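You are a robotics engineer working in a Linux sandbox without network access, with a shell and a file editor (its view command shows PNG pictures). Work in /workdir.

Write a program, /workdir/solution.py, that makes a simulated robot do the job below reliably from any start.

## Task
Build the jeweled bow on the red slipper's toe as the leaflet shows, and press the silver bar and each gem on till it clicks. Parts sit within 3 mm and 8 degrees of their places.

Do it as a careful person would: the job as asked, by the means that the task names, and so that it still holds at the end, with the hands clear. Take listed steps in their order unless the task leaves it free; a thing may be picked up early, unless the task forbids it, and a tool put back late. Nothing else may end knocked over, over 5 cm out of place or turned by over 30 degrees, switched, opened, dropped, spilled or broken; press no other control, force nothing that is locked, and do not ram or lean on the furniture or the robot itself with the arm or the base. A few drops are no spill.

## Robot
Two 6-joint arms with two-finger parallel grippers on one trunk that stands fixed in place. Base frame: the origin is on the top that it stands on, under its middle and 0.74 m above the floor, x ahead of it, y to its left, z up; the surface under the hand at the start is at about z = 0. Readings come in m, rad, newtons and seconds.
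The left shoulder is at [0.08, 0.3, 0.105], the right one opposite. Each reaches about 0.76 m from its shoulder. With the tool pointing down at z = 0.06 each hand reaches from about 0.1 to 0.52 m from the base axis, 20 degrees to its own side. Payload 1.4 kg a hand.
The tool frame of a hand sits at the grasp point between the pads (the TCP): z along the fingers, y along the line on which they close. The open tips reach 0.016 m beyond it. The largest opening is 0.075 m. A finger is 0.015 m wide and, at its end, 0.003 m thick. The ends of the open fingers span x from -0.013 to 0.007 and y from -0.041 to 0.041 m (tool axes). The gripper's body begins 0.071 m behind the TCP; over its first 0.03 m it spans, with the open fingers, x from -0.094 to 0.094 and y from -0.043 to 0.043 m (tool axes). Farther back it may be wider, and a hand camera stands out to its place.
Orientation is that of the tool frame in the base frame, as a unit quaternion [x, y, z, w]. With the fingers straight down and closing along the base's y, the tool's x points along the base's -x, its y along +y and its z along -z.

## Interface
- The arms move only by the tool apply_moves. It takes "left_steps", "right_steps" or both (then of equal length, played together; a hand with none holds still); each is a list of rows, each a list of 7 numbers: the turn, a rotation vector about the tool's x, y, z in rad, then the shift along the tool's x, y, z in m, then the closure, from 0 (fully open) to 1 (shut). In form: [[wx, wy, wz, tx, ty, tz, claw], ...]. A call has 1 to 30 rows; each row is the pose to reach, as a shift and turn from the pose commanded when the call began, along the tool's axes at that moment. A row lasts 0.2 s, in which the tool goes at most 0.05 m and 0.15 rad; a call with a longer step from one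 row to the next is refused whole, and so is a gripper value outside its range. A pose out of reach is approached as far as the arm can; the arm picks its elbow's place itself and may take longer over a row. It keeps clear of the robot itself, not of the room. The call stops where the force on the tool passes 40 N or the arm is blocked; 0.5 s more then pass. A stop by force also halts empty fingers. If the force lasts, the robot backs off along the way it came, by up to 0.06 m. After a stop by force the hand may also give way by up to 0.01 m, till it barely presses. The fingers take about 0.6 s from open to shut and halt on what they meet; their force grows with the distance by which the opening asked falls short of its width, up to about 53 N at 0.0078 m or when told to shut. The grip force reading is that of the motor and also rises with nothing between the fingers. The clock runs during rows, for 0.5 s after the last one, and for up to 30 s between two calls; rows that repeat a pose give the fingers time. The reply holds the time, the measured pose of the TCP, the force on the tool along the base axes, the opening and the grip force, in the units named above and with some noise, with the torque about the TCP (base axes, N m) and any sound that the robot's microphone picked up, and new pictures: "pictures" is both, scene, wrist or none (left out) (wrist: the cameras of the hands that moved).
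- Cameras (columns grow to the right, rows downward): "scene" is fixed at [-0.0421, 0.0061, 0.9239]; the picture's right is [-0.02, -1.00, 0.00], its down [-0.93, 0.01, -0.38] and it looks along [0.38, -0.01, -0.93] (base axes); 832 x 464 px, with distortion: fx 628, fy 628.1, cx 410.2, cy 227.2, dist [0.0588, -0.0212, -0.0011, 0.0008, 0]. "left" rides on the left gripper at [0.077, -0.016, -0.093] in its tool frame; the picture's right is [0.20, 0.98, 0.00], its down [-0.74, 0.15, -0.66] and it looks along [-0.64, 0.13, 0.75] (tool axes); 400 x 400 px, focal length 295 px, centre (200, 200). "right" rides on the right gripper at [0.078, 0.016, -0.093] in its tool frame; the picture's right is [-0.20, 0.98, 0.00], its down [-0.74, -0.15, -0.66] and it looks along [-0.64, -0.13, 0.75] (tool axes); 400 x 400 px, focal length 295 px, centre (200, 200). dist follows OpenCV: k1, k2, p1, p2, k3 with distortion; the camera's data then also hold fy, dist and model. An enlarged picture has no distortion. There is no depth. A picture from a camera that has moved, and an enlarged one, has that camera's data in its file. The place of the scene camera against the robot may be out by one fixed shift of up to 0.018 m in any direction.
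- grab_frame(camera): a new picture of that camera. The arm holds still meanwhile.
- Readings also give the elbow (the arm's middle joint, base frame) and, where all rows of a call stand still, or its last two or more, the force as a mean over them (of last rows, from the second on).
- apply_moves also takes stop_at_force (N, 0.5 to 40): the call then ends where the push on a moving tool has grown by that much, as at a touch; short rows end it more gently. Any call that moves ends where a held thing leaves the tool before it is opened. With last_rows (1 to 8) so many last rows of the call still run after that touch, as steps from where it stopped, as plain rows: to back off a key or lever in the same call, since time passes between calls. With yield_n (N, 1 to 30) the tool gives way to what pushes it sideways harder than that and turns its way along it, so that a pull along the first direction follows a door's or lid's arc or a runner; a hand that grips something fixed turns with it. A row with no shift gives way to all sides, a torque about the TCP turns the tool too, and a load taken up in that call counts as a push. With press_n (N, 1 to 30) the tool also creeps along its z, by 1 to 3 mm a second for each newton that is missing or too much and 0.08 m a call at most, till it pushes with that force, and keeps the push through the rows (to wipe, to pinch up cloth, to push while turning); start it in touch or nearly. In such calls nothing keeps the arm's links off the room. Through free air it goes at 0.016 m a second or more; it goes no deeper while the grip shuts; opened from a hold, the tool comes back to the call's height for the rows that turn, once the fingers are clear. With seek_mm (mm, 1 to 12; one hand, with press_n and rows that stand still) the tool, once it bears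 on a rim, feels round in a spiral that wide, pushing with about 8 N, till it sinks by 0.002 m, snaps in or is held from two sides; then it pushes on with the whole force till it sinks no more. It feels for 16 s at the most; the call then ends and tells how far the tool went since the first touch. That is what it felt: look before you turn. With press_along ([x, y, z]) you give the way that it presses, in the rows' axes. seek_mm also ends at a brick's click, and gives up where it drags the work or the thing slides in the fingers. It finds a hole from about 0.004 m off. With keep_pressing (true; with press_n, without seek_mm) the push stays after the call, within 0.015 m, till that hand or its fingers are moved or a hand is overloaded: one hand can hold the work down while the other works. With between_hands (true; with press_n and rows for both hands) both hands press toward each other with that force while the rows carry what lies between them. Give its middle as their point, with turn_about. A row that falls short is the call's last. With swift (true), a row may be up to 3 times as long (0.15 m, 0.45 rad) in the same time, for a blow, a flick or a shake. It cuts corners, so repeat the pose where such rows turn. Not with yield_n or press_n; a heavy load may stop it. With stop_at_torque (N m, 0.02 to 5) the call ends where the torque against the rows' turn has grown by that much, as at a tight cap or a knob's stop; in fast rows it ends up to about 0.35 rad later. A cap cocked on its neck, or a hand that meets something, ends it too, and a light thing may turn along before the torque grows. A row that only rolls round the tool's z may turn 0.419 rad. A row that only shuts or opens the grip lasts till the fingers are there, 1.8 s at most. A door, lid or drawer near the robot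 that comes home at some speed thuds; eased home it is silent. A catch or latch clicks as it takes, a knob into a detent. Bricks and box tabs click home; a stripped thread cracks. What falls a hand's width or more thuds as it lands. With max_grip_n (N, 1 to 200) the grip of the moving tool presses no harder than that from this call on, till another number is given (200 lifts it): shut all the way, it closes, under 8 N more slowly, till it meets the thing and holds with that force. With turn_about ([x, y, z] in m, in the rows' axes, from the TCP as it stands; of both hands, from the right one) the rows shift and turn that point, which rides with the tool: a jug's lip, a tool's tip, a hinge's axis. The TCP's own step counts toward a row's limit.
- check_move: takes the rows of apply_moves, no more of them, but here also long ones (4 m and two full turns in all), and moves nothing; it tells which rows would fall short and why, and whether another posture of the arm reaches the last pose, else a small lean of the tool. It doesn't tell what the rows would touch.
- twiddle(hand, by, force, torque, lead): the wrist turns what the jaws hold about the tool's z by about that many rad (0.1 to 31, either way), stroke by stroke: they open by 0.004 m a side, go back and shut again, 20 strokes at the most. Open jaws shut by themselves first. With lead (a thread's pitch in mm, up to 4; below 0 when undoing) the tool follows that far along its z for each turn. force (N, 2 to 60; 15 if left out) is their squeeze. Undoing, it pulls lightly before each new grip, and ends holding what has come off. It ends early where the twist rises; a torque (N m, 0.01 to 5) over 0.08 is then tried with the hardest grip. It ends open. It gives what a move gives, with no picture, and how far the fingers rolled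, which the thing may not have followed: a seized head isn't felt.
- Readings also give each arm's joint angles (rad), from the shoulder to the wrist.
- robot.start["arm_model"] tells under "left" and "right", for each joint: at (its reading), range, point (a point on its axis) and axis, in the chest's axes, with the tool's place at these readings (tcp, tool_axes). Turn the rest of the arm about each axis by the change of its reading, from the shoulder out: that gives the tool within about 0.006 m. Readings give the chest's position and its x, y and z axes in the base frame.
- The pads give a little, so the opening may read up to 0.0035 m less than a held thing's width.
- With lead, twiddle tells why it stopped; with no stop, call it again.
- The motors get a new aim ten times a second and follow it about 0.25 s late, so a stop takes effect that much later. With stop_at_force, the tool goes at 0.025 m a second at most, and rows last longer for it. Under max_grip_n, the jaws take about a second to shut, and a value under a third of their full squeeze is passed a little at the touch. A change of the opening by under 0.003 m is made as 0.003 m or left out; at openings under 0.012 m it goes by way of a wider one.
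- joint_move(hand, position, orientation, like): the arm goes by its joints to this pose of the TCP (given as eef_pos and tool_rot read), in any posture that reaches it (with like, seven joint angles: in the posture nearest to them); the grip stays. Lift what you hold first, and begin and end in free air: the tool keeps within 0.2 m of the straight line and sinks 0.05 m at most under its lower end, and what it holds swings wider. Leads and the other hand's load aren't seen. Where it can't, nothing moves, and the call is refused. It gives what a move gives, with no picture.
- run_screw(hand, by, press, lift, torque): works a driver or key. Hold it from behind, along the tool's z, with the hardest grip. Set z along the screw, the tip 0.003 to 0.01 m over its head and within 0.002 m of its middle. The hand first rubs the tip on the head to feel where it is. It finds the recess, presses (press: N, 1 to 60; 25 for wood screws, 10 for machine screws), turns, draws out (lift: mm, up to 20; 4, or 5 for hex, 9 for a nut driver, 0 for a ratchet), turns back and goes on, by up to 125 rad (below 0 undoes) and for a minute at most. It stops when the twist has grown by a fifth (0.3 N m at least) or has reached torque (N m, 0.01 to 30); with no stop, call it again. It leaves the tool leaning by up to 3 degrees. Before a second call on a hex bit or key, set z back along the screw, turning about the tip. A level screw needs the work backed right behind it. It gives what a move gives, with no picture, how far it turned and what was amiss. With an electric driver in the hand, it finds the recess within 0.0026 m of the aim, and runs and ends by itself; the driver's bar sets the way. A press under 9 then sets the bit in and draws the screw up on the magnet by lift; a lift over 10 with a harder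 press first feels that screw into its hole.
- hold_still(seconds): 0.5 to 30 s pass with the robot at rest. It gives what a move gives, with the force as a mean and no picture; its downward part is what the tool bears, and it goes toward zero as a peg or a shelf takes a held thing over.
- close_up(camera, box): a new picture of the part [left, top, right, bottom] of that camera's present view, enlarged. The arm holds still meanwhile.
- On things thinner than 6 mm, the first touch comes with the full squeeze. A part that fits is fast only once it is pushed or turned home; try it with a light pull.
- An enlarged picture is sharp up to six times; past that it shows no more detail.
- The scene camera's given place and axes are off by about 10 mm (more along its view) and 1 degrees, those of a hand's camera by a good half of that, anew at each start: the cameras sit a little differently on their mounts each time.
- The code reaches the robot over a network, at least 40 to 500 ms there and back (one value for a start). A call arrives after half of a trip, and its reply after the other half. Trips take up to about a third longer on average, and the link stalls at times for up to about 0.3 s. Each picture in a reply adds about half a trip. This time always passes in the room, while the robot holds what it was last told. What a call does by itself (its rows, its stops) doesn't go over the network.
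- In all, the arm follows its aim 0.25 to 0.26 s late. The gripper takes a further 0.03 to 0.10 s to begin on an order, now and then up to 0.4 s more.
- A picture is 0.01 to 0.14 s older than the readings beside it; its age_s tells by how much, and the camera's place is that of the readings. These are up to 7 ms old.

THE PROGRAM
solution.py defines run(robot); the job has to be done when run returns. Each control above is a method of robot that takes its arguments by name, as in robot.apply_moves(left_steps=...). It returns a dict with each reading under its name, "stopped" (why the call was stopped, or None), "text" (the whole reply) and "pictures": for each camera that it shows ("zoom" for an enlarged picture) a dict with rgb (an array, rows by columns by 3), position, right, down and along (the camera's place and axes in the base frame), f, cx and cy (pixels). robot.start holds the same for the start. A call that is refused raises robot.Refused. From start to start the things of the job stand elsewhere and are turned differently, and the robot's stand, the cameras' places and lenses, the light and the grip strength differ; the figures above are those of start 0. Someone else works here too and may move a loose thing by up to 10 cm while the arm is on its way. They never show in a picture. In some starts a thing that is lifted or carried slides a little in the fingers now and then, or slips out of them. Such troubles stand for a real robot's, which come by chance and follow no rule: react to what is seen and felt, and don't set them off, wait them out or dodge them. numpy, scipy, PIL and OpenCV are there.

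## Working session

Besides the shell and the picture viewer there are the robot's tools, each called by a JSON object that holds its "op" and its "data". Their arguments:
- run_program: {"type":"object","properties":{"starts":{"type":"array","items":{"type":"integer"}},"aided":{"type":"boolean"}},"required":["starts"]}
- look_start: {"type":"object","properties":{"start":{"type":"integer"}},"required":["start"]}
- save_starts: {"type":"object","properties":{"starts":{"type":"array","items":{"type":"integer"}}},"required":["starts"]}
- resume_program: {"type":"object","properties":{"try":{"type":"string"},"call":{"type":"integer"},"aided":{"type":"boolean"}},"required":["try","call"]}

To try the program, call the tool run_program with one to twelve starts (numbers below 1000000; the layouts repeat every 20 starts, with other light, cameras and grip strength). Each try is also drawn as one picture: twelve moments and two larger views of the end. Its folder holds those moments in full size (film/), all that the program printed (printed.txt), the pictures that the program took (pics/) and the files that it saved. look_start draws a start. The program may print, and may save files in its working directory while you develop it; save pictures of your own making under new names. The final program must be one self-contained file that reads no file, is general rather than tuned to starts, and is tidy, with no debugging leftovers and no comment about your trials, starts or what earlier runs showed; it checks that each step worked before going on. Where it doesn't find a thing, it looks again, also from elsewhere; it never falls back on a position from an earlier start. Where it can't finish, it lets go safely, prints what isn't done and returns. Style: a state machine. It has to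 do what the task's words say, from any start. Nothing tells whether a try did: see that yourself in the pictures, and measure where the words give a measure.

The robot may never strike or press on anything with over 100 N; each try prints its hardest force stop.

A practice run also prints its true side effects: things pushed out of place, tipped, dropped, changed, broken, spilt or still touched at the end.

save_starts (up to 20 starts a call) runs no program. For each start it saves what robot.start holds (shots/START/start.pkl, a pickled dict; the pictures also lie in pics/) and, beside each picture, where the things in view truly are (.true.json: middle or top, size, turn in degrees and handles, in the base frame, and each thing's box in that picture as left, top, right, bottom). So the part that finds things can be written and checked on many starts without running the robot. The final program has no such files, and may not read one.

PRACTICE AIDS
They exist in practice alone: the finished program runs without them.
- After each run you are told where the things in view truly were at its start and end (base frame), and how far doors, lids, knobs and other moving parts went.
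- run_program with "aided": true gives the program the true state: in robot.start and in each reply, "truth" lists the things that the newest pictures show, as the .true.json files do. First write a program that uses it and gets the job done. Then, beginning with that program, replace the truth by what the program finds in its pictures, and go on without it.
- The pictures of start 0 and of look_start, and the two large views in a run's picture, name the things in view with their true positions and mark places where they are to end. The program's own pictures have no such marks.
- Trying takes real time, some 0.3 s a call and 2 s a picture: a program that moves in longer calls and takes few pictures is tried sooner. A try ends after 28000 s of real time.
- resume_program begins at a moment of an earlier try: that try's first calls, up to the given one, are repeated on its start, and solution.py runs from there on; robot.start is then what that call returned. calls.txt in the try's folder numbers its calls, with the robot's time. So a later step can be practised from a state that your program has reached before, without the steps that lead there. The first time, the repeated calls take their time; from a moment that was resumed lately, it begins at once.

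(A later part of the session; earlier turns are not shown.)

```bash
cd /workdir && cat src/g_arm.py
```

```text
# ---------------------------------------------------------------- one arm

def edge_points(shape, spacing):
    """Points along a shape's edges."""
    points = [np.linspace(a, b, int(np.linalg.norm(b - a) / spacing) + 2) for a, b in shape.ends]
    points = np.vstack(points)
    return points[np.unique(np.round(points / (0.7 * spacing)), axis=0, return_index=True)[1]]


def finger_points():
    """Points that fill the outline of the finger on the side of +y."""
    cuts = np.array([(16, -5.6, 5.4, 0, 2.8), (2.3, -17.7, 5.5, 0, 5.2), (-11.2, -29.4, 5.5, 0.8, 7.6),
                     (-45, -59.7, 7.2, 2.8, 20), (-53, -94, 9, 2.8, 25)])
    points = []
    for z in (16, 13, 10, 6, 1, -5, -12, -22, -34, -45, -53):
        a, b, inner, outer = (np.interp(-z, -cuts[:, 0], c) for c in cuts.T[1:])
        points.append(grid(np.linspace(a, b, 4 if z > 8 else 6), [inner, outer], [z]))
    return np.vstack(points) * MM


FINGER_POINTS = finger_points()
FINGER_MARGIN = np.interp(FINGER_POINTS[:, 2], [-0.02, 0.004], [0.003, 0])
PALM_POINTS = grid(np.linspace(-92, 8, 6), np.linspace(-40, 40, 4), [-60, -95]) * MM
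OPENING = 0.075
TIP = 0.016

# What makes the true tool differ from the readings: the stand (6), the joints' zeros (6), their
# sag under the hand's weight (6) and their play (6), the tool's seat (6), and a rest (6) that
# holds only near one posture.
ERROR_MEAN = np.r_[np.zeros(12), 0, 0.02, 0.02, 0.2, 0.05, 0, np.array([2.7, 0.6, 0.2, 0.5, 1, 1.1]) * MM,
                   np.zeros(12)]
ERROR_SIZE = np.r_[0.015, 0.015, 0.025, 0.018, 0.018, 0.006, [0.025] * 6, 1e-6, 0.04, 0.04, 0.1, 0.1, 0.05,
                   np.array([1.2, 0.6, 0.6, 0.8, 1, 1]) * MM, [0.006] * 3, [0.0015] * 3,
                   [0.002] * 3, [0.0005] * 3]
DEAD_BAND = np.array([6, 12, 14, 12, 8, 10]) * MM
SHIVER = np.array([15, 21, 21, 24, 24, 21]) * MM
STIFFNESS = np.array([80, 80, 80, 10, 10, 10])
TOUCH = 3.5
PUSHES = (12, 19, 26, 33)


class Arm:
    """Moves one hand by true poses in the board's frame; it learns its own errors from its camera."""

    def __init__(self, robot, side, world):
        self.robot, self.side, self.world = robot, side, world
        self.chain = Chain(robot.start, side)
        self.errors, self.doubt = ERROR_MEAN.copy(), np.diag(ERROR_SIZE ** 2)
        self.slack = np.zeros(6)
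        self.read(robot.start)
        self.aim, self.opening = self.reading, OPENING
        self.posture = self.q
        self.mount = inv(self.reading) @ View(robot.start["pictures"][side]).pose
        self.white = np.ones(3)
        self.held = self.grip = self.other = None
        self.ready = self.clicked = False
        inward = unit((self.foot() - self.pose()[:3, 3]) * [1, 1, 0])
        self.rest = self.raised(shifted(self.pose(), 0.09 * inward), 0.19)[0]

    # ----- readings and the true pose

    def read(self, reply):
        get = lambda key: reply[f"{self.side}_{key}"]
        self.reading = frame(Rotation.from_quat(get("tool_rot")).as_matrix(), get("eef_pos"))
        self.q = self.chain.inverse(self.reading)
        self.width, self.force = get("width"), np.array(get("wrist_force"))

    def stand(self):
        about = frame(None, self.chain.base)
        return self.world.base @ about @ step(self.errors[:6]) @ inv(about)

    def foot(self):
        return carry(self.stand(), self.chain.base)

    def sag(self, q):
        return -self.chain.jacobian(q, carry(self.chain.forward(q), [-0.04, 0, -0.13]))[5]

    def bend(self, q):
        e = self.errors
        return e[6:12] + e[12:18] * self.sag(q) - e[18:24] * self.slack

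    def seat(self):
        return step(self.errors[24:30] + self.errors[30:])

    def pose(self, q=None):
        q = self.q if q is None else q
        return self.stand() @ self.chain.forward(q + self.bend(q)) @ self.seat()

    def camera(self):
        return self.pose() @ self.mount

    def joints(self, T):
        """The readings at which the tool truly is at T; for a stack of poses, roughly."""
        true = self.chain.inverse(inv(self.stand()) @ T @ inv(self.seat()))
        q = true - self.bend(self.q)
        return true - self.bend(q) if q.ndim == 1 and np.isfinite(q).all() else q

    def room(self, q):
        """How far the nearest joint is from its stop; negative out of reach."""
        room = np.minimum(q - self.chain.range[:, 0], self.chain.range[:, 1] - q)
        room[..., 2] -= 0.3
        return np.nan_to_num(room.min(-1), nan=-1.0)

    def sensitivity(self):
        """How the errors move the camera, in its own axes."""
        flange = self.chain.forward(self.q) @ self.mount
        J = np.kron(np.eye(2), flange[:3, :3].T) @ self.chain.jacobian(self.q, flange[:3, 3])
        tool = adjoint(inv(self.mount))
        stand = adjoint(inv(flange) @ frame(None, self.chain.base))
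        return np.hstack([stand, J, J * self.sag(self.q), -J * self.slack, tool, tool])

    def forget(self):
        """Lets the part of the errors fade that holds only near the last posture."""
        keep = np.r_[np.ones(30), np.full(6, np.exp(-np.abs(self.q - self.posture).sum() / 0.8 - 0.05))]
        self.errors *= keep
        self.doubt = self.doubt * np.outer(keep, keep) + np.diag((1 - keep ** 2) * ERROR_SIZE ** 2)
        self.posture = self.q

    def learn(self, camera, information):
        """Takes in a measured pose of the camera."""
        H = self.sensitivity()
        floor = np.diag(np.r_[[0.001] * 3, [0.0002] * 3] ** 2)
        S = H @ self.doubt @ H.T + floor
        gain = self.doubt @ H.T @ np.linalg.solve(np.eye(6) + information @ S, information)
        for _ in range(2):
            before = self.errors if _ == 0 else before
            self.errors = before + gain @ (unstep(inv(self.camera()) @ camera) + H @ (self.errors - before))
        self.doubt = self.doubt - gain @ H @ self.doubt
        self.doubt = (self.doubt + self.doubt.T) / 2

    # ----- the arm's own bulk

    def balls(self, q, T, opening, without=()):
        """Balls that fill the hand at T, what it holds, the wrist and the forearm."""
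        finger = FINGER_POINTS + [0, opening / 2, 0]
        lens = carry(self.mount, [0, 0, -0.012])
        groups = [(finger, FINGER_MARGIN), (finger * [1, -1, 1], FINGER_MARGIN), (PALM_POINTS, 0.006), ([lens], 0.022),
                  (np.linspace(lens, [-0.02, 0, -0.125], 5), 0.01), ([[-0.044, 0, -0.13]], 0.04)]
        if self.held and self.held not in without:
            groups.append((carry(self.grip, edge_points(self.held.shape, 0.006)), 0))
        groups = [(carry(T, X), r) for X, r in groups]
        axis, point = self.chain.axes(q)
        wrist = carry(self.chain.forward(q), self.chain.wrist)
        links = np.vstack([wrist + 0.06 * axis[4], np.linspace(point[3], point[2], 6)])
        groups.append((carry(T @ inv(self.chain.forward(q)), links), 0.042))
        return np.vstack([X for X, _ in groups]), np.concatenate([np.broadcast_to(r, len(X)) for X, r in groups])

    def trunk(self, q):
        """Balls that fill the foot and the upper arm."""
        point = self.chain.axes(q)[1]
        return carry(self.stand(), np.vstack([np.linspace(self.chain.base * [1, 1, 0], point[1], 4),
                                              np.linspace(point[1], point[2], 8)]))

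    def clearance(self, path, opening=None, without=()):
        """How near the arm comes to anything in each of these postures, with the other one at rest."""
        opening = self.width if opening is None else opening
        sets = [self.balls(q, self.pose(q), opening, without) for q in path]
        X, radius = np.array([s[0] for s in sets]), sets[0][1]
        gaps = self.world.clearance(X, radius, without)
        other, size = self.other.balls(self.other.rest, self.other.pose(self.other.rest), OPENING)
        post = carry(self.world.base, np.linspace([0, 0, 0], [-0.06, 0, 0.4], 8))
        fixed = np.vstack([other[::7], other[-15:], self.other.trunk(self.other.rest), post])
        for k, q in enumerate(path):
            own = np.linalg.norm(X[k, :-6, None] - self.trunk(q), axis=2).min(1) - radius[:-6] - 0.033
            near = np.linalg.norm(X[k, :, None] - fixed, axis=2).min(1) - radius - 0.06
            gaps[k] = min(gaps[k], own.min(), near.min())
        return gaps

    # ----- moving

    def play(self, path, opening=None, **options):
        """Sends postures as rows. Returns the last reply."""
        self.opening = self.opening if opening is None else opening
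        claw = float(np.clip(1 - self.opening / OPENING, 0, 1))
        for first in range(0, len(path), 30):
            some, before = path[first:first + 30], self.q
            poses = [self.chain.forward(q) for q in some]
            rows = [[*map(float, unstep(inv(self.aim) @ T)), claw] for T in poses]
            wanted = {k: v for k, v in options.items() if k != "pictures" or first + 30 >= len(path)}
            reply = self.robot.apply_moves(**{f"{self.side}_steps": rows}, **wanted)
            self.read(reply)
            self.clicked |= any(sound in str(reply.get("heard")) for sound in ("snap", "click"))
            self.aim = self.reading if reply["stopped"] else poses[-1]
            for q, band in [(q, DEAD_BAND) for q in some if not reply["stopped"]] + [(self.q, 0)]:
                moved = np.clip(before, q - band, q + band) - before
                self.slack = np.clip(self.slack + moved * (np.abs(moved) > 0.0015) / 0.002, -1, 1)
                before = before + moved
            if reply["stopped"]:
                break
        return reply

    def sweep(self, corners, pace=1.0):
        """Rows through these postures, easing in and out at each."""
        path = []
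        for a, b in zip(corners, corners[1:]):
            poses = [self.chain.forward(q) for q in np.linspace(a, b, 4)]
            length, turn = np.sum([apart(A, B) for A, B in zip(poses, poses[1:])], 0)
            rows = int(max(length / 0.028, turn / 0.085, np.abs(b - a).max() / 0.085) / pace) + 2
            path += [a + (b - a) * (1 - np.cos(np.pi * k / rows)) / 2 for k in range(1, rows + 1)]
        return path

    def aimed(self):
        return self.chain.inverse(self.aim)

    def raised(self, T, height):
        """A posture above T, leaning outward as far as the wrist needs."""
        T = shifted(T, UP * max(height - T[2, 3], 0))
        across = np.cross(unit((T[:3, 3] - self.foot()) * [1, 1, 0]), UP)
        q = self.joints(np.array([frame(rot(across * a) @ T[:3, :3], T[:3, 3]) for a in np.arange(0, 1, 0.08)]))
        good = np.flatnonzero(self.room(q) > 0.03)
        return [q[good[0]]] if len(good) else []

    def route(self, goal, opening):
        """Postures on a way to the goal that keeps clear of everything."""
        start, ends = self.q, (self.pose(), self.pose(goal))
        need = min(0.014, 0.8 * self.clearance([start, goal], opening).min())
        ways = [[]]
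        for height in (0.09, 0.125, 0.16):
            up, over = (self.raised(T, height) for T in ends)
            inward = [shifted(T, (self.foot() - T[:3, 3]) * [0.25, 0.25, 0]) for T in ends]
            back, near = (self.raised(T, height) for T in inward)
            ways += [up, over, up + over, back + over, up + near, back + near, up + back + near + over]
        best = None
        for way in ways:
            corners = [start] + way + [goal]
            gap = 1.0
            for a, b in zip(corners, corners[1:]):
                steps = int(max(apart(self.chain.forward(a), self.chain.forward(b))[0] / 0.02,
                                np.abs(b - a).max() / 0.15)) + 3
                gap = min(gap, self.clearance(np.linspace(a, b, steps), opening).min())
                if best and gap < best[0]:
                    break
            if best is None or gap > best[0]:
                best = gap, corners
            if gap >= need:
                break
        if best[0] < min(need, 0.003):
            raise Trouble(f"the {self.side} arm has no free way")
        return best[1]

    def reach(self, T):
        q = self.joints(T)
        if self.room(q) < 0:
            raise Trouble(f"the {self.side} arm cannot reach there")
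        return q

    def go(self, path, opening=None, **options):
        reply = self.play(list(path), opening, **options)
        if reply["stopped"]:
            raise Trouble(f"the {self.side} arm was stopped: {reply['stopped']}")
        return reply

    def travel(self, T, opening=None, **options):
        goal = self.reach(T)
        corners = self.route(goal, max(self.width, opening or 0))
        return self.go(self.sweep([self.aimed()] + corners[1:]) + [goal], opening, **options)

    def park(self):
        if np.abs(self.q - self.rest).max() > 0.15:
            self.travel(self.pose(self.rest))

    def straight(self, T, pace, hold):
        """Postures on the straight line to T, at about `pace` metres a row."""
        A, B = self.aim, self.chain.forward(self.reach(T))
        length, turn = apart(A, B)
        rows = int(max(length / pace, turn / 0.04)) + 1
        shares = (1 - np.cos(np.pi * np.minimum(np.arange(1, rows + hold + 1) / rows, 1))) / 2
        path = self.chain.inverse(np.array([between(A, B, s) for s in shares]))
        if not np.isfinite(path).all():
            raise Trouble(f"the {self.side} arm cannot reach there")
        return self.within(path)

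    def within(self, path):
        return np.clip(path, self.chain.range[:, 0] + 0.004, self.chain.range[:, 1] - 0.004)

    def line(self, T, pace=0.008, opening=None, **options):
        return self.go(self.straight(T, pace, 1), opening, **options)

    def shivering(self, path, fade=9):
        """Adds a shiver that dies away, which frees the joints from their friction and centres
        their play. It is signed so as to move the fingertips least."""
        shivers = grid(*[(1, -1)] * 6) * SHIVER
        J = self.chain.jacobian(self.q, carry(self.reading, [0, 0, TIP]))[3:]
        shiver = shivers[np.linalg.norm(shivers @ J.T, axis=1).argmin()]
        left = np.arange(len(path))[::-1]
        return self.within(path + np.outer((-1.0) ** left * np.minimum(left / fade, 1), shiver))

    def settle(self, T, pace=0.005, touching=False, **options):
        """Goes straight to T and comes to rest there exactly."""
        self.slack = np.zeros(6)
        reply = self.go(self.shivering(self.straight(T, pace, 9)), **options)
        self.slack = np.zeros(6)
        if not touching:
            self.aim = between(self.aim, self.reading, 0.9 if apart(self.aim, self.reading)[0] > 0.002 else 0.35)
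        return reply

    def set_fingers(self, opening):
        return self.go([self.aimed()] * 2, opening)

    def bearing(self, q, X, force):
        """The posture to aim at so that the tool's point X, resting at q, pushes with that force."""
        J = self.chain.jacobian(q, carry(self.chain.forward(q), X))[3:]
        return q + J.T @ (force @ self.stand()[:3, :3]) / STIFFNESS

    def feel(self, T, X, radius):
        """Circles once about the pose T while the tool's point X bears down lightly."""
        turn = np.linspace(0, 2 * np.pi, int(radius / 0.00025) + 7)
        rise = np.minimum(np.arange(1, len(turn) + 1) / 3, 1)
        path = [self.bearing(self.reach(shifted(T, [radius * np.cos(a), radius * np.sin(a), 0])), X, -TOUCH * s * UP)
                for a, s in zip(turn, rise)]
        self.go(self.shivering(path + path[-1:] * 2, 3))
        self.slack = np.zeros(6)

    def press(self, X, way):
        """Pushes with the tool's point X, harder step by step, till there is a click; then eases off."""
        touch = self.q
        for force in PUSHES:
            if self.clicked:
                break
            a, b = self.aimed(), self.bearing(self.q, X, force * way)
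            if self.play(list(self.shivering([a + (b - a) * min(k / 4, 1) for k in range(1, 8)])))["stopped"]:
                break
        self.go(self.sweep([self.aimed(), touch], 0.7))

    # ----- seeing

    def view_of(self, picture):
        view = View(picture)
        view.set_white(self.white)
        return view

    def hand(self):
        """The hand and what it holds, in the camera's frame."""
        parts = hand_parts(self.width) + ([(self.held.shape, self.grip)] if self.held else [])
        return [(shape, inv(self.mount) @ T) for shape, T in parts]

    def around(self, without=()):
        """All that the camera should see, in its frame."""
        T = inv(self.camera())
        return [(shape, T @ P) for shape, P in self.world.scene(without)] + self.hand()

    def close_up(self, view, X, margin=1.25):
        """An enlarged picture of these points of the camera's frame."""
        uv = np.clip(view.project(X), 0, view.size)
        side = int(np.clip(margin * np.ptp(uv, axis=0).max(), 67, view.size.min()))
        corner = np.clip((uv.min(0) + uv.max(0) - side) / 2, 0, view.size - side).astype(int)
        box = [int(v) for v in (*corner, *(corner + side))]
        return self.view_of(self.robot.close_up(camera=self.side, box=box)["pictures"]["zoom"])

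    def find_fingers(self):
        """Measures where the camera truly sits, from the fingers at two openings."""
        prior = spread(0.6, 6)
        for k, opening in enumerate((OPENING, 0.025)):
            picture = self.play([self.aimed()] * 4, opening, pictures="wrist")["pictures"][self.side]
            view = View(picture)
            if k == 0:
                self.mount = inv(self.reading) @ view.pose
            fit = measure([view], inv(self.mount), prior, hand_parts(self.width))
            if fit.share < 0.5:
                raise Trouble(f"the {self.side} camera does not show its fingers")
            self.mount = inv(fit.T)
            prior = np.linalg.cholesky(np.linalg.inv(np.linalg.inv(prior @ prior.T) + fit.information / 2))

    def look(self, reply=None, without=()):
        """Takes a picture and corrects the arm's errors by the board's and slipper's outlines."""
        reply = reply or self.robot.grab_frame(camera=self.side)
        view = self.view_of(reply["pictures"][self.side])
        self.forget()
        camera, H = self.camera(), self.sensitivity()
        prior = adjoint(camera) @ np.linalg.cholesky(H @ self.doubt @ H.T)
        T, world = inv(camera), self.world
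        balance(view, T, world.scene() + [(shape, camera @ P) for shape, P in self.hand()])
        self.white = view.white
        rough = measure([view], T, 1.3 * prior, world.scene(without), self.hand())
        others = [(shape, rough.T @ P) for shape, P in world.scene(without)[2:]] + self.hand()
        fit = measure([view], rough.T, 1.3 * prior, world.fixed(), others, wide=False)
        view.located = fit.share > 0.55 and fit.points >= 30
        if view.located:
            back = adjoint(inv(fit.T))
            self.learn(inv(fit.T), back.T @ fit.information @ back)
        return view
```

```bash
cd /workdir && cat src/h_see.py src/i_plan.py
```

```text
# ---------------------------------------------------------------- measuring the parts

def coloured(view, paint, blur=1.0):
    """The pixels in which the paint's colour prevails."""
    r, g, b = np.moveaxis(view.features(blur)[..., :3], 2, 0)
    return {"red": r - np.maximum(g, b) > 0.33, "green": g - np.maximum(r, b) > 0.14,
            "blue": b - np.maximum(r, g) > 0.12, "gold": (g - b > 0.27) & (r - g < 0.22)}[paint]


def cover(view, scene, grow):
    """The pixels that these things, in the camera's frame, cover when grown by some metres."""
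    mask = np.zeros(view.rgb.shape[:2], np.uint8)
    for shape, T in scene:
        for corners in shape.corners:
            C = carry(T, corners)
            pairs = (C[:, None] + np.linspace(0, 1, 9)[:, None, None, None] * (C - C[:, None])).reshape(-1, 3)
            C = C if C[:, 2].min() > 0.02 else pairs[pairs[:, 2] > 0.02]
            if len(C):
                uv = view.project(C)[:, None] + COMPASS[::4] * (view.f * grow / C[:, 2, None, None])
                hull = cv2.convexHull(np.clip(uv, -2e4, 2e4).reshape(-1, 2).astype(np.int32))
                cv2.fillConvexPoly(mask, hull, 1)
    return mask > 0


def strangers(view, T, world, paint, without=(), grow=0.003):
    """The pixels of a colour that no known thing explains; the board's frame is at T."""
    explained = cover(view, [(SLIPPER, T @ world.plate)] * (paint == "red"), grow)
    for thing in sorted(world.things, key=lambda t: t.seated):
        if thing.T is not None and thing not in without:
            if thing.kind.paint == paint:
                explained |= cover(view, [(thing.shape, T @ thing.T)], grow)
            elif thing.seated:
                explained &= ~cover(view, [(thing.shape, T @ thing.T)], 0)
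    drawings = [(LEAFLET, T @ world.leaflet @ flat(0.014, y, 0.02)) for y in (-0.2, 0, 0.2)]
    return coloured(view, paint) & ~explained & ~cover(view, drawings, 0)


def patches(mask):
    count, labels = cv2.connectedComponents(cv2.morphologyEx(mask.astype(np.uint8), cv2.MORPH_OPEN,
                                                             np.ones((2, 2), np.uint8)))
    found = np.argwhere(labels)
    order = labels[tuple(found.T)]
    return [found[order == k, ::-1].astype(float) for k in range(1, count)]


def spot_gems(view, T, world, kind, without=(), on_stack=False):
    """Where gems of a kind seem to lie, but for the known ones; the likeliest first."""
    ground = [(shape, T @ P) for shape, P in world.fixed() + world.stack()]
    found = []
    for uv in patches(strangers(view, T, world, kind.paint, without)):
        ray = view.rays(uv.mean(0))
        depth = cast(ground, ray[None])[0][0]
        down = -(ray @ T[:3, 2])
        if np.isfinite(depth) and down > 0.05:
            depth -= 0.006 / down
            X = carry(inv(T), ray * depth)
            size = len(uv) * (depth / view.f) ** 2 / (kind.shape.high[0] * 0.026)
            if 0.25 < size < 3 and abs(X[0]) < 0.32 and abs(X[1]) < 0.5 and (on_stack or X[2] < 0.03):
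                found.append((abs(np.log(size)) + (X[2] > 0.03), X))
    return [X for _, X in sorted(found, key=lambda item: item[0])]


def spot_parts(view, T, world, thing, hand=()):
    """Level poses in which a flat part fits what no known thing explains; the likeliest first."""
    xs, ys, near = (np.arange(-r, r + MM, 2 * MM) for r in (0.26, 0.44, 0.074))
    spots = grid(xs, ys, [0.02]).reshape(len(xs), len(ys), 3)
    X = carry(T, spots)
    uv = view.project(X)
    from_above = lambda image: sample(image.astype(np.float32), uv)
    clear = view.holds(uv, 2) & (X[..., 2] > 0.05) & (X[..., 2] < view.f * 2 * MM)
    if thing.kind is BAR:
        known = cover(view, [(shape, T @ P) for shape, P in world.scene([thing])[2:]] + list(hand), 0.004)
        features = from_above(view.features(0.7))
        plain = cv2.medianBlur(np.uint8(np.clip(features[..., 3] - 4, 0, 2.8) * 90), 31) / 90 + 4
        edges = np.hypot(*np.gradient(features[..., 3])) / 0.08 + np.abs(features[..., 3] - plain) / 0.5
        sign = np.minimum(edges, 1) * (np.ptp(features[..., :3], axis=2) < 0.1) * (from_above(known) == 0)
    else:
        sign = from_above(strangers(view, T, world, thing.kind.paint, [thing]))
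    yaws, scores = np.arange(0, 360 / thing.kind.turns, 5) * DEG, []
    for yaw in yaws:
        gap = thing.shape.distance(grid(near, near, [0.0048]) @ rot(UP * yaw)).reshape(len(near), -1)
        inside, around = gap < 0.001, (gap > 0.004) & (gap < 0.01)
        scores.append(cv2.filter2D(np.float32(sign * clear), -1, inside / inside.sum() - around / around.sum()))
    score, yaw, found = np.max(scores, 0), yaws[np.argmax(scores, 0)], []
    while len(found) < 3 and score.max() > 0.3:
        best = np.unravel_index(score.argmax(), score.shape)
        found.append(frame(rot(UP * yaw[best]), spots[best] - UP * 0.004))
        score[np.linalg.norm(spots - spots[best], axis=2) < 0.04] = 0
    return found


def gem_outline(view, T, world, gem):
    """How far the gem's patch reaches in each direction of the picture, or None."""
    X = carry(T, gem.middle())
    mask = strangers(view, T, world, gem.kind.paint, [gem], grow=0.001)
    area = (view.f / X[2]) ** 2 * gem.shape.high[0] * 0.026
    found = [uv for uv in patches(mask) if 0.5 < len(uv) / area < 1.9 and view.holds(uv, 2).all()]
    if found:
        uv = min(found, key=lambda uv: np.linalg.norm(uv.mean(0) - view.project(X)))
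        return (uv @ COMPASS.T).max(0)


def gem_turns(kind):
    """Ways in which a gem may be turned, and how unlikely each is to last."""
    spins = np.arange(0, 90, 10) if kind is RED_GEM else np.array([0, 15])
    angles = np.vstack([grid(np.linspace(0, 360, int(44 * np.sin(t * DEG)) + 1, endpoint=False), [t],
                             spins if t % 180 else np.arange(0, 90, 3)) for t in np.arange(0, 181, 7.5)])
    unlikely = np.where(angles[:, 1] % 90 == 0, 0, 0.012) + 0.004 * (angles[:, 1] > 0)
    return Rotation.from_euler("ZYZ", angles, degrees=True).as_matrix(), unlikely


def gem_pose(gem, sights):
    """The pose that fits the gem's outlines, (view, board's frame in it, outline) each, and how
    far off they still are in mm."""
    turns, cost = gem_turns(gem.kind)
    middle, corners = gem.middle(), gem.shape.points - gem.shape.middle
    free = np.c_[COMPASS, np.ones(len(COMPASS))]
    for _ in range(2):
        misses = []
        for view, T, reach in sights:
            uv = view.project(carry(T, middle + corners @ turns.transpose(0, 2, 1)))
            misses.append((reach - (uv @ COMPASS.T).max(1)) * carry(T, middle)[2] / view.f / MM)
        shifts = np.array(misses) @ np.linalg.pinv(free).T
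        rest = np.mean(np.log1p(((np.array(misses) - shifts @ free.T) / 0.35) ** 2), (0, 2)) * 0.35 ** 2
        best = np.argmin(rest + cost)
        rows, pulls = [0.15 * UP], [0.0]
        for (view, T, _), shift in zip(sights, shifts[:, best]):
            X = carry(T, middle)
            rows += list(np.c_[np.eye(2), -X[:2] / X[2]] @ T[:3, :3])
            pulls += list(shift[:2] * MM)
        middle = middle + np.linalg.lstsq(np.array(rows), np.array(pulls), rcond=None)[0]
    return frame(turns[best], middle - turns[best] @ gem.shape.middle), np.sqrt(rest[best])


def rest_on_floor(world, gem):
    """Sets a gem that lies flat on one of its faces exactly on the floor; tells whether it does."""
    X = carry(gem.T, gem.shape.points)
    floor = world.floor(X[X[:, 2] < X[:, 2].min() + 0.0012], world.scene([gem]))
    gap = X[:, 2].min() - floor.max()
    level = abs(wrap(tilt_of(gem.T), np.pi / 2)) < 2 * DEG and abs(gap) < 0.0022
    if level or -0.003 < gap < 0:
        gem.T = shifted(gem.T, -UP * gap)
    return level


def about(point, turn, shift, axes=np.eye(4)):
    """A prior whose turns are about `point` and whose directions are those of `axes`, both given
    in the frame of the thing."""
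    return adjoint(frame(axes[:3, :3], point)) @ spread(turn, shift)


def framed(arm, view, thing):
    """An enlarged picture of a thing."""
    T = inv(arm.mount) @ arm.grip if thing is arm.held else inv(arm.camera()) @ thing.T
    return arm.close_up(view, carry(T, thing.shape.points), 2.2 if thing.kind.gem else 1.25)


def see_thing(arm, near, thing, turn, shift):
    """Measures a thing that lies about where it is thought to; the errors allowed are along the
    board's axes. Returns the fit, in the board's frame."""
    camera = arm.camera()
    prior = about(thing.shape.middle, turn, shift, inv(thing.T))
    fit = measure([near], inv(camera) @ thing.T, prior, [(thing.shape, np.eye(4))], arm.around([thing]))
    fit.T = camera @ fit.T
    return fit


def hunt_part(arm, view, thing):
    """The pose, at any tilt, in which a flat part matches the picture best."""
    fits = []
    for T in [thing.T] + spot_parts(view, inv(arm.camera()), arm.world, thing, arm.hand()):
        middle = frame(None, thing.shape.middle)
        for tilt in np.array([(0, 0, 0), (22, 0, 0), (-22, 0, 0), (0, 22, 0), (0, -22, 0)]) * DEG:
            thing.T = T @ middle @ frame(rot(tilt), UP * 0.01 * tilt.any()) @ inv(middle)
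            fits.append(see_thing(arm, view, thing, (9, 9, 7), 6))
            if fits[-1].merit > 0.8:
                return fits[-1]
    return max(fits, key=lambda fit: fit.merit)


def see_part(arm, view, thing):
    """Measures a loose flat part wherever it lies in the picture; tells whether it was found."""
    near, tip = framed(arm, view, thing), 0.1 if thing.level else 1.5
    fit = see_thing(arm, near, thing, (tip, tip, 2), (2, 2, tip))
    if fit.merit < 0.6 or not (thing.sure or thing.level):
        before, thing.T = thing.T, hunt_part(arm, view, thing).T
        near = near if apart(before, thing.T)[0] < 0.008 else framed(arm, view, thing)
        free = see_thing(arm, near, thing, 4, 2)
        if free.merit > fit.merit:
            fit, thing.level = free, False
    thing.T = fit.T
    height, steady = arm.world.support(thing)
    if not thing.level and steady and tilt_of(fit.T) < 12 * DEG:
        thing.T = flat(*fit.T[:2, 3], height, yaw_of(fit.T))
        level = see_thing(arm, near, thing, (0.1, 0.1, 2), (3, 3, 0.1))
        thing.level = level.merit > fit.merit - 0.08
        fit = level if thing.level else fit
    thing.T, thing.level = fit.T, thing.level and steady
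    return fit.merit > 0.45


def hidden(arm, thing):
    """Whether anything stands between the hand's camera and a part of the thing."""
    X = carry(inv(arm.camera()) @ thing.T, thing.shape.middle + 1.15 * (thing.shape.points - thing.shape.middle))
    return (cast(arm.around([thing])[2:], unit(X))[0] < np.linalg.norm(X, axis=1)).any()


def see_gem(arm, view, gem):
    """Measures a loose gem wherever it lies in the picture; tells whether it was found."""
    world, T = arm.world, inv(arm.camera())
    moves = [X - gem.middle() for X in spot_gems(view, T, world, gem.kind, [gem], True)]
    if not moves:
        return False
    move = min(moves, key=np.linalg.norm)
    if not gem.sights or np.linalg.norm(move[:2]) > 0.005:
        gem.guess(shifted(gem.T, move))
    near = framed(arm, view, gem)
    outline = None if hidden(arm, gem) else gem_outline(near, T, world, gem)
    if outline is not None:
        gem.sights = gem.sights[-2:] + [(near, T, outline)]
        gem.T, miss = gem_pose(gem, gem.sights)
        if miss > 0.3:
            gem.sights = gem.sights[-1:]
            gem.T, miss = gem_pose(gem, gem.sights)
    gem.level = rest_on_floor(world, gem)
    tip, sink = (0.1, 0.1) if gem.level else (3, 0.7)
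    fit = see_thing(arm, near, gem, (tip, tip, 3), (1, 1, sink))
    if fit.share > 0.55:
        gem.T = fit.T
    return fit.share > 0.55 or outline is not None and miss < 0.3


def see_held(arm, near, turn, shift):
    """Measures how the held thing sits in the hand; the errors allowed are along the tool's axes."""
    thing, T = arm.held, inv(arm.mount) @ arm.grip
    prior = about(carry(inv(arm.grip), [0, 0, TIP - 0.003]), turn, shift, inv(arm.grip))
    if thing.kind.turns > 4:
        prior = np.c_[prior, [0, 0, 8 * DEG, 0, 0, 0]]
    fit = measure([near], T, prior, [(thing.shape, np.eye(4))], arm.around()[:-1])
    fit.T = arm.mount @ fit.T
    return fit


def crown(world):
    """The uppermost things on the slipper that are fast to one another."""
    seated = [t for t in world.things if t.seated]
    return [t for t in seated if t.kind.clicks] or seated[-1:]


def see_stack(arm, near, turn, shift):
    """Measures where the slipper stands by what is uppermost on it. Returns the plate's fit."""
    world, camera, top = arm.world, arm.camera(), crown(arm.world)
    parts = [(t.shape, inv(world.plate) @ t.T) for t in top] or [(SLIPPER, np.eye(4))]
    others = [(shape, T) for shape, T in arm.around(top) if top or shape is not SLIPPER]
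    droop, edge = 7 * any(t.kind is RIBBON for t in top), frame(None, (-0.0108, 0, 0))
    T = inv(camera) @ world.plate @ edge @ step([0, -droop * DEG, 0, 0, 0, 0]) @ inv(edge)
    fit = measure([near], T, about(edge[:3, 3], (0.1, 0.1 + droop / 2, turn), (shift, shift, 0.1)), parts, others)
    plate = camera @ fit.T
    fit.T = flat(*carry(plate, UP * 0.0025)[:2], world.plate[2, 3], yaw_of(plate))
    return fit

# ---------------------------------------------------------------- choosing grasps and places

DOWN = np.diag([-1.0, 1.0, -1.0])
HOVER = 0.03


def pointing(yaw, lean=0.0, swing=0.0):
    """The tool turned from straight down; a lean above 0 lowers the side without the camera."""
    return rot(UP * yaw) @ DOWN @ rot([0, lean, 0]) @ rot([swing, 0, 0])


class Grasp:
    """The tool's pose in a thing's frame, the thing's width there, the gap to each open finger,
    how much is against this grasp, and whether the thing can be seated with it."""

    def __init__(self, R, tip, width, gap, cost, seats):
        self.T = frame(R, np.array(tip) * MM - R[:, 2] * TIP)
        self.width, self.opening, self.cost, self.seats = width * MM, (width + 2 * gap) * MM, cost, seats


def grasps(kind):
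    found = []

    def from_above(x, yaws, width, low, leans, cost=0.0):
        for yaw, lean, gap in grid(yaws, leans, [5, 3]):
            tip = (x, 0, low + (3.5 if kind.gem else 5.5) * np.sin(abs(lean) * DEG))
            against = cost + (lean / 12) ** 2 + (gap < 5)
            found.append(Grasp(pointing(yaw * DEG, lean * DEG), tip, width, gap, against, True))

    if kind is RIBBON:
        from_above(5, [0], 34, 0.8, [0, -10, 10, -20])
        from_above(-5.5, [90, -90], 35, 0.8, [0, -10, 10, -20, 20], cost=4)
    elif not kind.gem:
        width = {LARGE_BOW: 26, SMALL_BOW: 24, BAR: 20}[kind]
        from_above(0, [90, -90], width, 0.8, [0, -10, 10, -20, 20])
        from_above(0, [90, -90], width, 2.3, [0, -10, 10, -30, 30], cost=4)
    else:
        yaws = np.arange(0, 360, 90) if kind is RED_GEM else np.arange(15, 360, 30)
        width = 2 * kind.shape.high[0] / MM * (1 if kind is RED_GEM else 0.966)
        from_above(0, yaws, width, 4.3, [0, -10, 10, -20, 20, -30, 30])
        for yaw, lean, deep, height in grid(yaws, np.arange(40, 321, 10), [3.5, 2.2], [5, 7.5]):
            R = pointing(yaw * DEG, lean * DEG)
            against = 0.5 * (deep < 3) + (height > 5)
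            found.append(Grasp(R, UP * height + R[:, 2] * deep, width, 4, against, False))
        for yaw, turn in grid(np.arange(0, 360, 15), [90, -90]):
            R = rot(UP * yaw * DEG) @ rot([turn * DEG, 0, 0])
            found.append(Grasp(R, UP * 6.25 + R[:, 2] * 3.5, 12.5, 3, 2, False))
    return found


def hand_gaps(arm, poses, openings, without):
    """How near the hand alone comes to anything at each pose."""
    finger = np.broadcast_to(FINGER_POINTS, (len(poses),) + FINGER_POINTS.shape).copy()
    finger[..., 1] += np.reshape(openings, (-1, 1)) / 2
    body = np.vstack([PALM_POINTS, carry(arm.mount, [0, 0, -0.012])])
    X = np.concatenate([finger, finger * [1, -1, 1], np.broadcast_to(body, (len(poses),) + body.shape)], 1)
    radius = np.r_[FINGER_MARGIN, FINGER_MARGIN, [0.008] * len(PALM_POINTS), 0.025]
    return arm.world.clearance(X @ poses[:, :3, :3].transpose(0, 2, 1) + poses[:, None, :3, 3], radius, without)


def lifted(poses, height):
    poses = poses.copy()
    poses[..., 2, 3] += height
    return poses


def strain(arm, poses, rise):
    """What it costs the arm to be at these poses and above them; inf if it cannot."""
    room = np.minimum(arm.room(arm.joints(poses)), arm.room(arm.joints(lifted(poses, rise))))
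    return np.where(room > 0.035, 12 * np.maximum(0.16 - room, 0), np.inf)


def reachable(arm, T, opening, rise, without):
    """Whether the whole arm is free, or at most grazes something, at T and on the way up from there."""
    path = [arm.joints(lifted(T, h)) for h in (0, rise / 2, rise)]
    return min(arm.room(q) for q in path) > 0.02 and arm.clearance(path, opening, without).min() > -0.002


def picks(arm, thing):
    """The grasps by which the arm can take the thing where it lies, with their costs."""
    options = [g for g in grasps(thing.kind) if (thing.T @ g.T)[2, 2] < -np.cos(47 * DEG)]
    if not options:
        return []
    poses = thing.T @ np.array([g.T for g in options])
    cost = strain(arm, poses, HOVER) + [g.cost for g in options] + 4 * poses[:, 2, 1] ** 2
    keep = np.flatnonzero(np.isfinite(cost))
    if not len(keep):
        return []
    poses, openings = poses[keep], [options[k].opening for k in keep]
    low, high = (hand_gaps(arm, lifted(poses, h), openings, [thing]) for h in (0, 0.004))
    cost = cost[keep] + np.maximum(0.004 - high, 0) / 0.001 + (low < 0.0004) * (12 - low / 0.0001)
    return [(c, options[k]) for c, k, gap in zip(cost, keep, np.minimum(low, high)) if gap > -0.002]


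def seatings(arm, kind, grasp, seat, thing):
    """The cost of seating a thing so grasped, and the turn in which it is best seated."""
    turns = kind.symmetries
    if turns.shape[0] > 4:
        turns = np.concatenate([turns, turns @ flat(0, 0, 0, np.pi / len(turns))])
    poses = seat @ turns @ grasp.T
    cost = strain(arm, poses, kind.depth + 0.015) + 6 * poses[:, 1, 1] ** 2 * (kind.turns > 4)
    for k in np.flatnonzero(np.isfinite(cost)) if kind.clicks else []:
        q = arm.bearing(arm.joints(poses[k]), inv(grasp.T)[:3, 3], -PUSHES[-1] * UP)
        cost[k] += 20 * max(-arm.room(q), 0)
    for k in np.argsort(cost)[:6]:
        if np.isfinite(cost[k]) and reachable(arm, poses[k], grasp.width + 0.008, kind.depth + 0.015, [thing]) \
                and hand_gaps(arm, poses[k:k + 1], [grasp.width + 0.004], [thing])[0] > 0:
            return cost[k], turns[k]
    return np.inf, None


class Plan:
    """Which arm takes a thing how, and the turn in which it is seated or else the pose in which it
    is set down for another grasp."""

    def __init__(self, cost, arm, grasp, turn=None, rest=None):
        self.cost, self.arm, self.grasp, self.turn, self.rest = cost, arm, grasp, turn, rest


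def free_spots(world, thing):
    """Level places with room around them on the pad, board or table."""
    size = 0.017 if thing.kind.gem else np.abs(thing.shape.points[:, :2]).max() * 0.8
    spots = grid(np.arange(-0.17, 0.11, 0.02), np.arange(-0.375, 0.3, 0.02), [0])
    spots[:, 2] = world.floor(spots)
    rim = spots[:, None] + np.c_[COMPASS[::3], np.zeros(12)] * size
    level = np.ptp(np.c_[world.floor(rim.reshape(-1, 3)).reshape(rim.shape[:2]), spots[:, 2]], axis=1) < 0.001
    others = world.stack() + world.loose([thing]) + [(HOLDERS, np.eye(4))]
    room = np.min([shape.distance(carry(inv(T), spots + UP * 0.008)) for shape, T in others], 0)
    good = level & (room > min(size + 0.025, 0.064))
    return spots[good], room[good]


def work_left(kind, tilt):
    """What it is likely to cost to go on with a thing that is let go at this tilt."""
    if not kind.gem:
        return np.where(tilt < 3 * DEG, 0, np.inf)
    return np.interp(tilt / DEG, [0, 5, 20, 32, 40, 68, 80, 95, 115, 150, 180],
                     [0, 0, 2, 8, 40, 40, 21, 20, 26, 38, 40])


def plan_shift(world, arms, thing, options, finishers):
    """Plans to set the thing down where, and as upright as, it is easier to take for seating."""
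    spots, room = free_spots(world, thing)
    reach = np.array([np.linalg.norm((spots - arm.foot())[:, :2], axis=1) for arm in finishers])
    unhandy = (np.abs(reach - 0.29).min(0) / 0.07) ** 2 + 2 * (spots[:, 2] < 0.014) + 40 * np.maximum(0.09 - room, 0)
    turns = np.array([frame(pointing(*a)) for a in grid(np.arange(0, 360, 15), np.arange(-40, 36, 5)) * DEG])
    plans = []
    for arm in arms:
        if not options[arm]:
            continue
        far = np.linalg.norm((spots - arm.foot())[:, :2], axis=1)
        cost = unhandy + (np.maximum(far - 0.38, 0) / 0.03) ** 2 + (np.maximum(0.22 - far, 0) / 0.02) ** 2
        for k in np.argsort(cost)[:7:3]:
            inward = unit((finishers[reach[:, k].argmin()].foot() - spots[k]) * [1, 1, 0])
            for price, grasp in options[arm]:
                poses = turns @ inv(grasp.T)
                total = work_left(thing.kind, np.arccos(np.clip(poses[:, 2, 2], -1, 1))) + price + cost[k]
                total += 1.5 * (np.hypot(*poses[:, :2, 2].T) - poses[:, :3, 2] @ inward) * (poses[:, 2, 2] < 0.7)
                X = (thing.shape.points - thing.shape.middle) @ poses[:, :3, :3].transpose(0, 2, 1)
                poses[:, :3, 3] = (spots[k] + np.outer(0.001 - X[..., 2].min(1), UP)
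                                   - poses[:, :3, :3] @ thing.shape.middle)
                total += strain(arm, poses @ grasp.T, HOVER) + 3 * (1 + turns[:, 2, 2])
                plans += [Plan(total[i], arm, grasp, rest=poses[i]) for i in np.argsort(total)[:24]
                          if np.isfinite(total[i])]
    plans.sort(key=lambda plan: plan.cost)
    for first in range(0, len(plans), 200):
        some = plans[first:first + 200]
        poses = np.array([plan.rest @ plan.grasp.T for plan in some])
        for plan, T, gap in zip(some, poses, hand_gaps(arms[0], poses, [p.grasp.opening for p in some], [thing])):
            arm, grasp = plan.arm, plan.grasp
            if (gap > 0.0005 and reachable(arm, T, grasp.opening, HOVER, [thing])
                    and (arm.held or reachable(arm, thing.T @ grasp.T, grasp.opening, HOVER, [thing]))):
                return plan
    raise Trouble(f"no hand can take the {thing.kind.name} where it lies")


def plan_move(world, arms, thing, seat):
    """Plans to take the thing and seat it, or else to shift it."""
    kind, best = thing.kind, None
    options = {arm: sorted(((cost + (not arm.ready), grasp) for cost, grasp in picks(arm, thing)),
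                           key=lambda item: item[0]) for arm in arms}
    for arm in arms:
        for cost, grasp in options[arm]:
            if grasp.seats and thing.level and cost < (best.cost if best else 9):
                more, turn = seatings(arm, kind, grasp, seat, thing)
                if (cost + more < (best.cost if best else 9)
                        and reachable(arm, thing.T @ grasp.T, grasp.opening, HOVER, [thing])):
                    best = Plan(cost + more, arm, grasp, turn)
    if best:
        return best
    plain = [g for g in grasps(kind) if g.seats and g.cost < 5][::2][:14]
    finishers = [arm for arm in arms if any(np.isfinite(seatings(arm, kind, g, seat, thing)[0]) for g in plain)]
    if not finishers:
        raise Trouble(f"no hand reaches the seat of the {kind.name}")
    return plan_shift(world, arms, thing, options, finishers)


def vantage(arm, X, distance, unlike=None, thing=None):
    """A pose from which the hand's camera sees the point X ahead of its fingers, as steeply as it
    can; from another side than the direction `unlike`. Returns it with its cost, or None."""
    angles = grid(np.arange(0, 360, 20), np.arange(-50, 31, 10), [-20, 0, 20]) * DEG
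    R = np.array([pointing(*a) for a in angles])
    ray = arm.mount[:3, :3] @ unit([0, -0.33, 1])
    poses = np.array([frame(r, X - r @ (arm.mount[:3, 3] + ray * distance)) for r in R])
    sight, q = R @ ray, arm.joints(poses)
    cost = (strain(arm, poses, 0) + (np.arccos(-sight[:, 2]) / 0.5) ** 2 + (angles[:, 2] != 0)
            + 0.5 * np.nan_to_num(np.abs(q - arm.q).sum(1)))
    if unlike is not None:
        cost += 25 * np.maximum(0.85 - np.arccos(np.clip(sight @ unlike, -1, 1)), 0)
    halo = np.vstack([np.zeros(3), np.c_[COMPASS[::4], np.zeros(9)] * 0.013])
    for k in np.argsort(cost)[:150]:
        if not np.isfinite(cost[k]):
            break
        if thing:
            T = inv(poses[k] @ arm.mount)
            depth, paint = cast([(shape, T @ P) for shape, P in arm.world.scene([thing])],
                                unit(carry(T, X) + halo))
            if depth[0] < distance - 0.004 or (paint == PAINT[thing.kind.paint]).any() or \
                    (paint == PAINT["other"]).any():
                continue
        if arm.clearance([q[k]], max(arm.width, 0.05))[0] > 0.014:
            return cost[k], poses[k]
```

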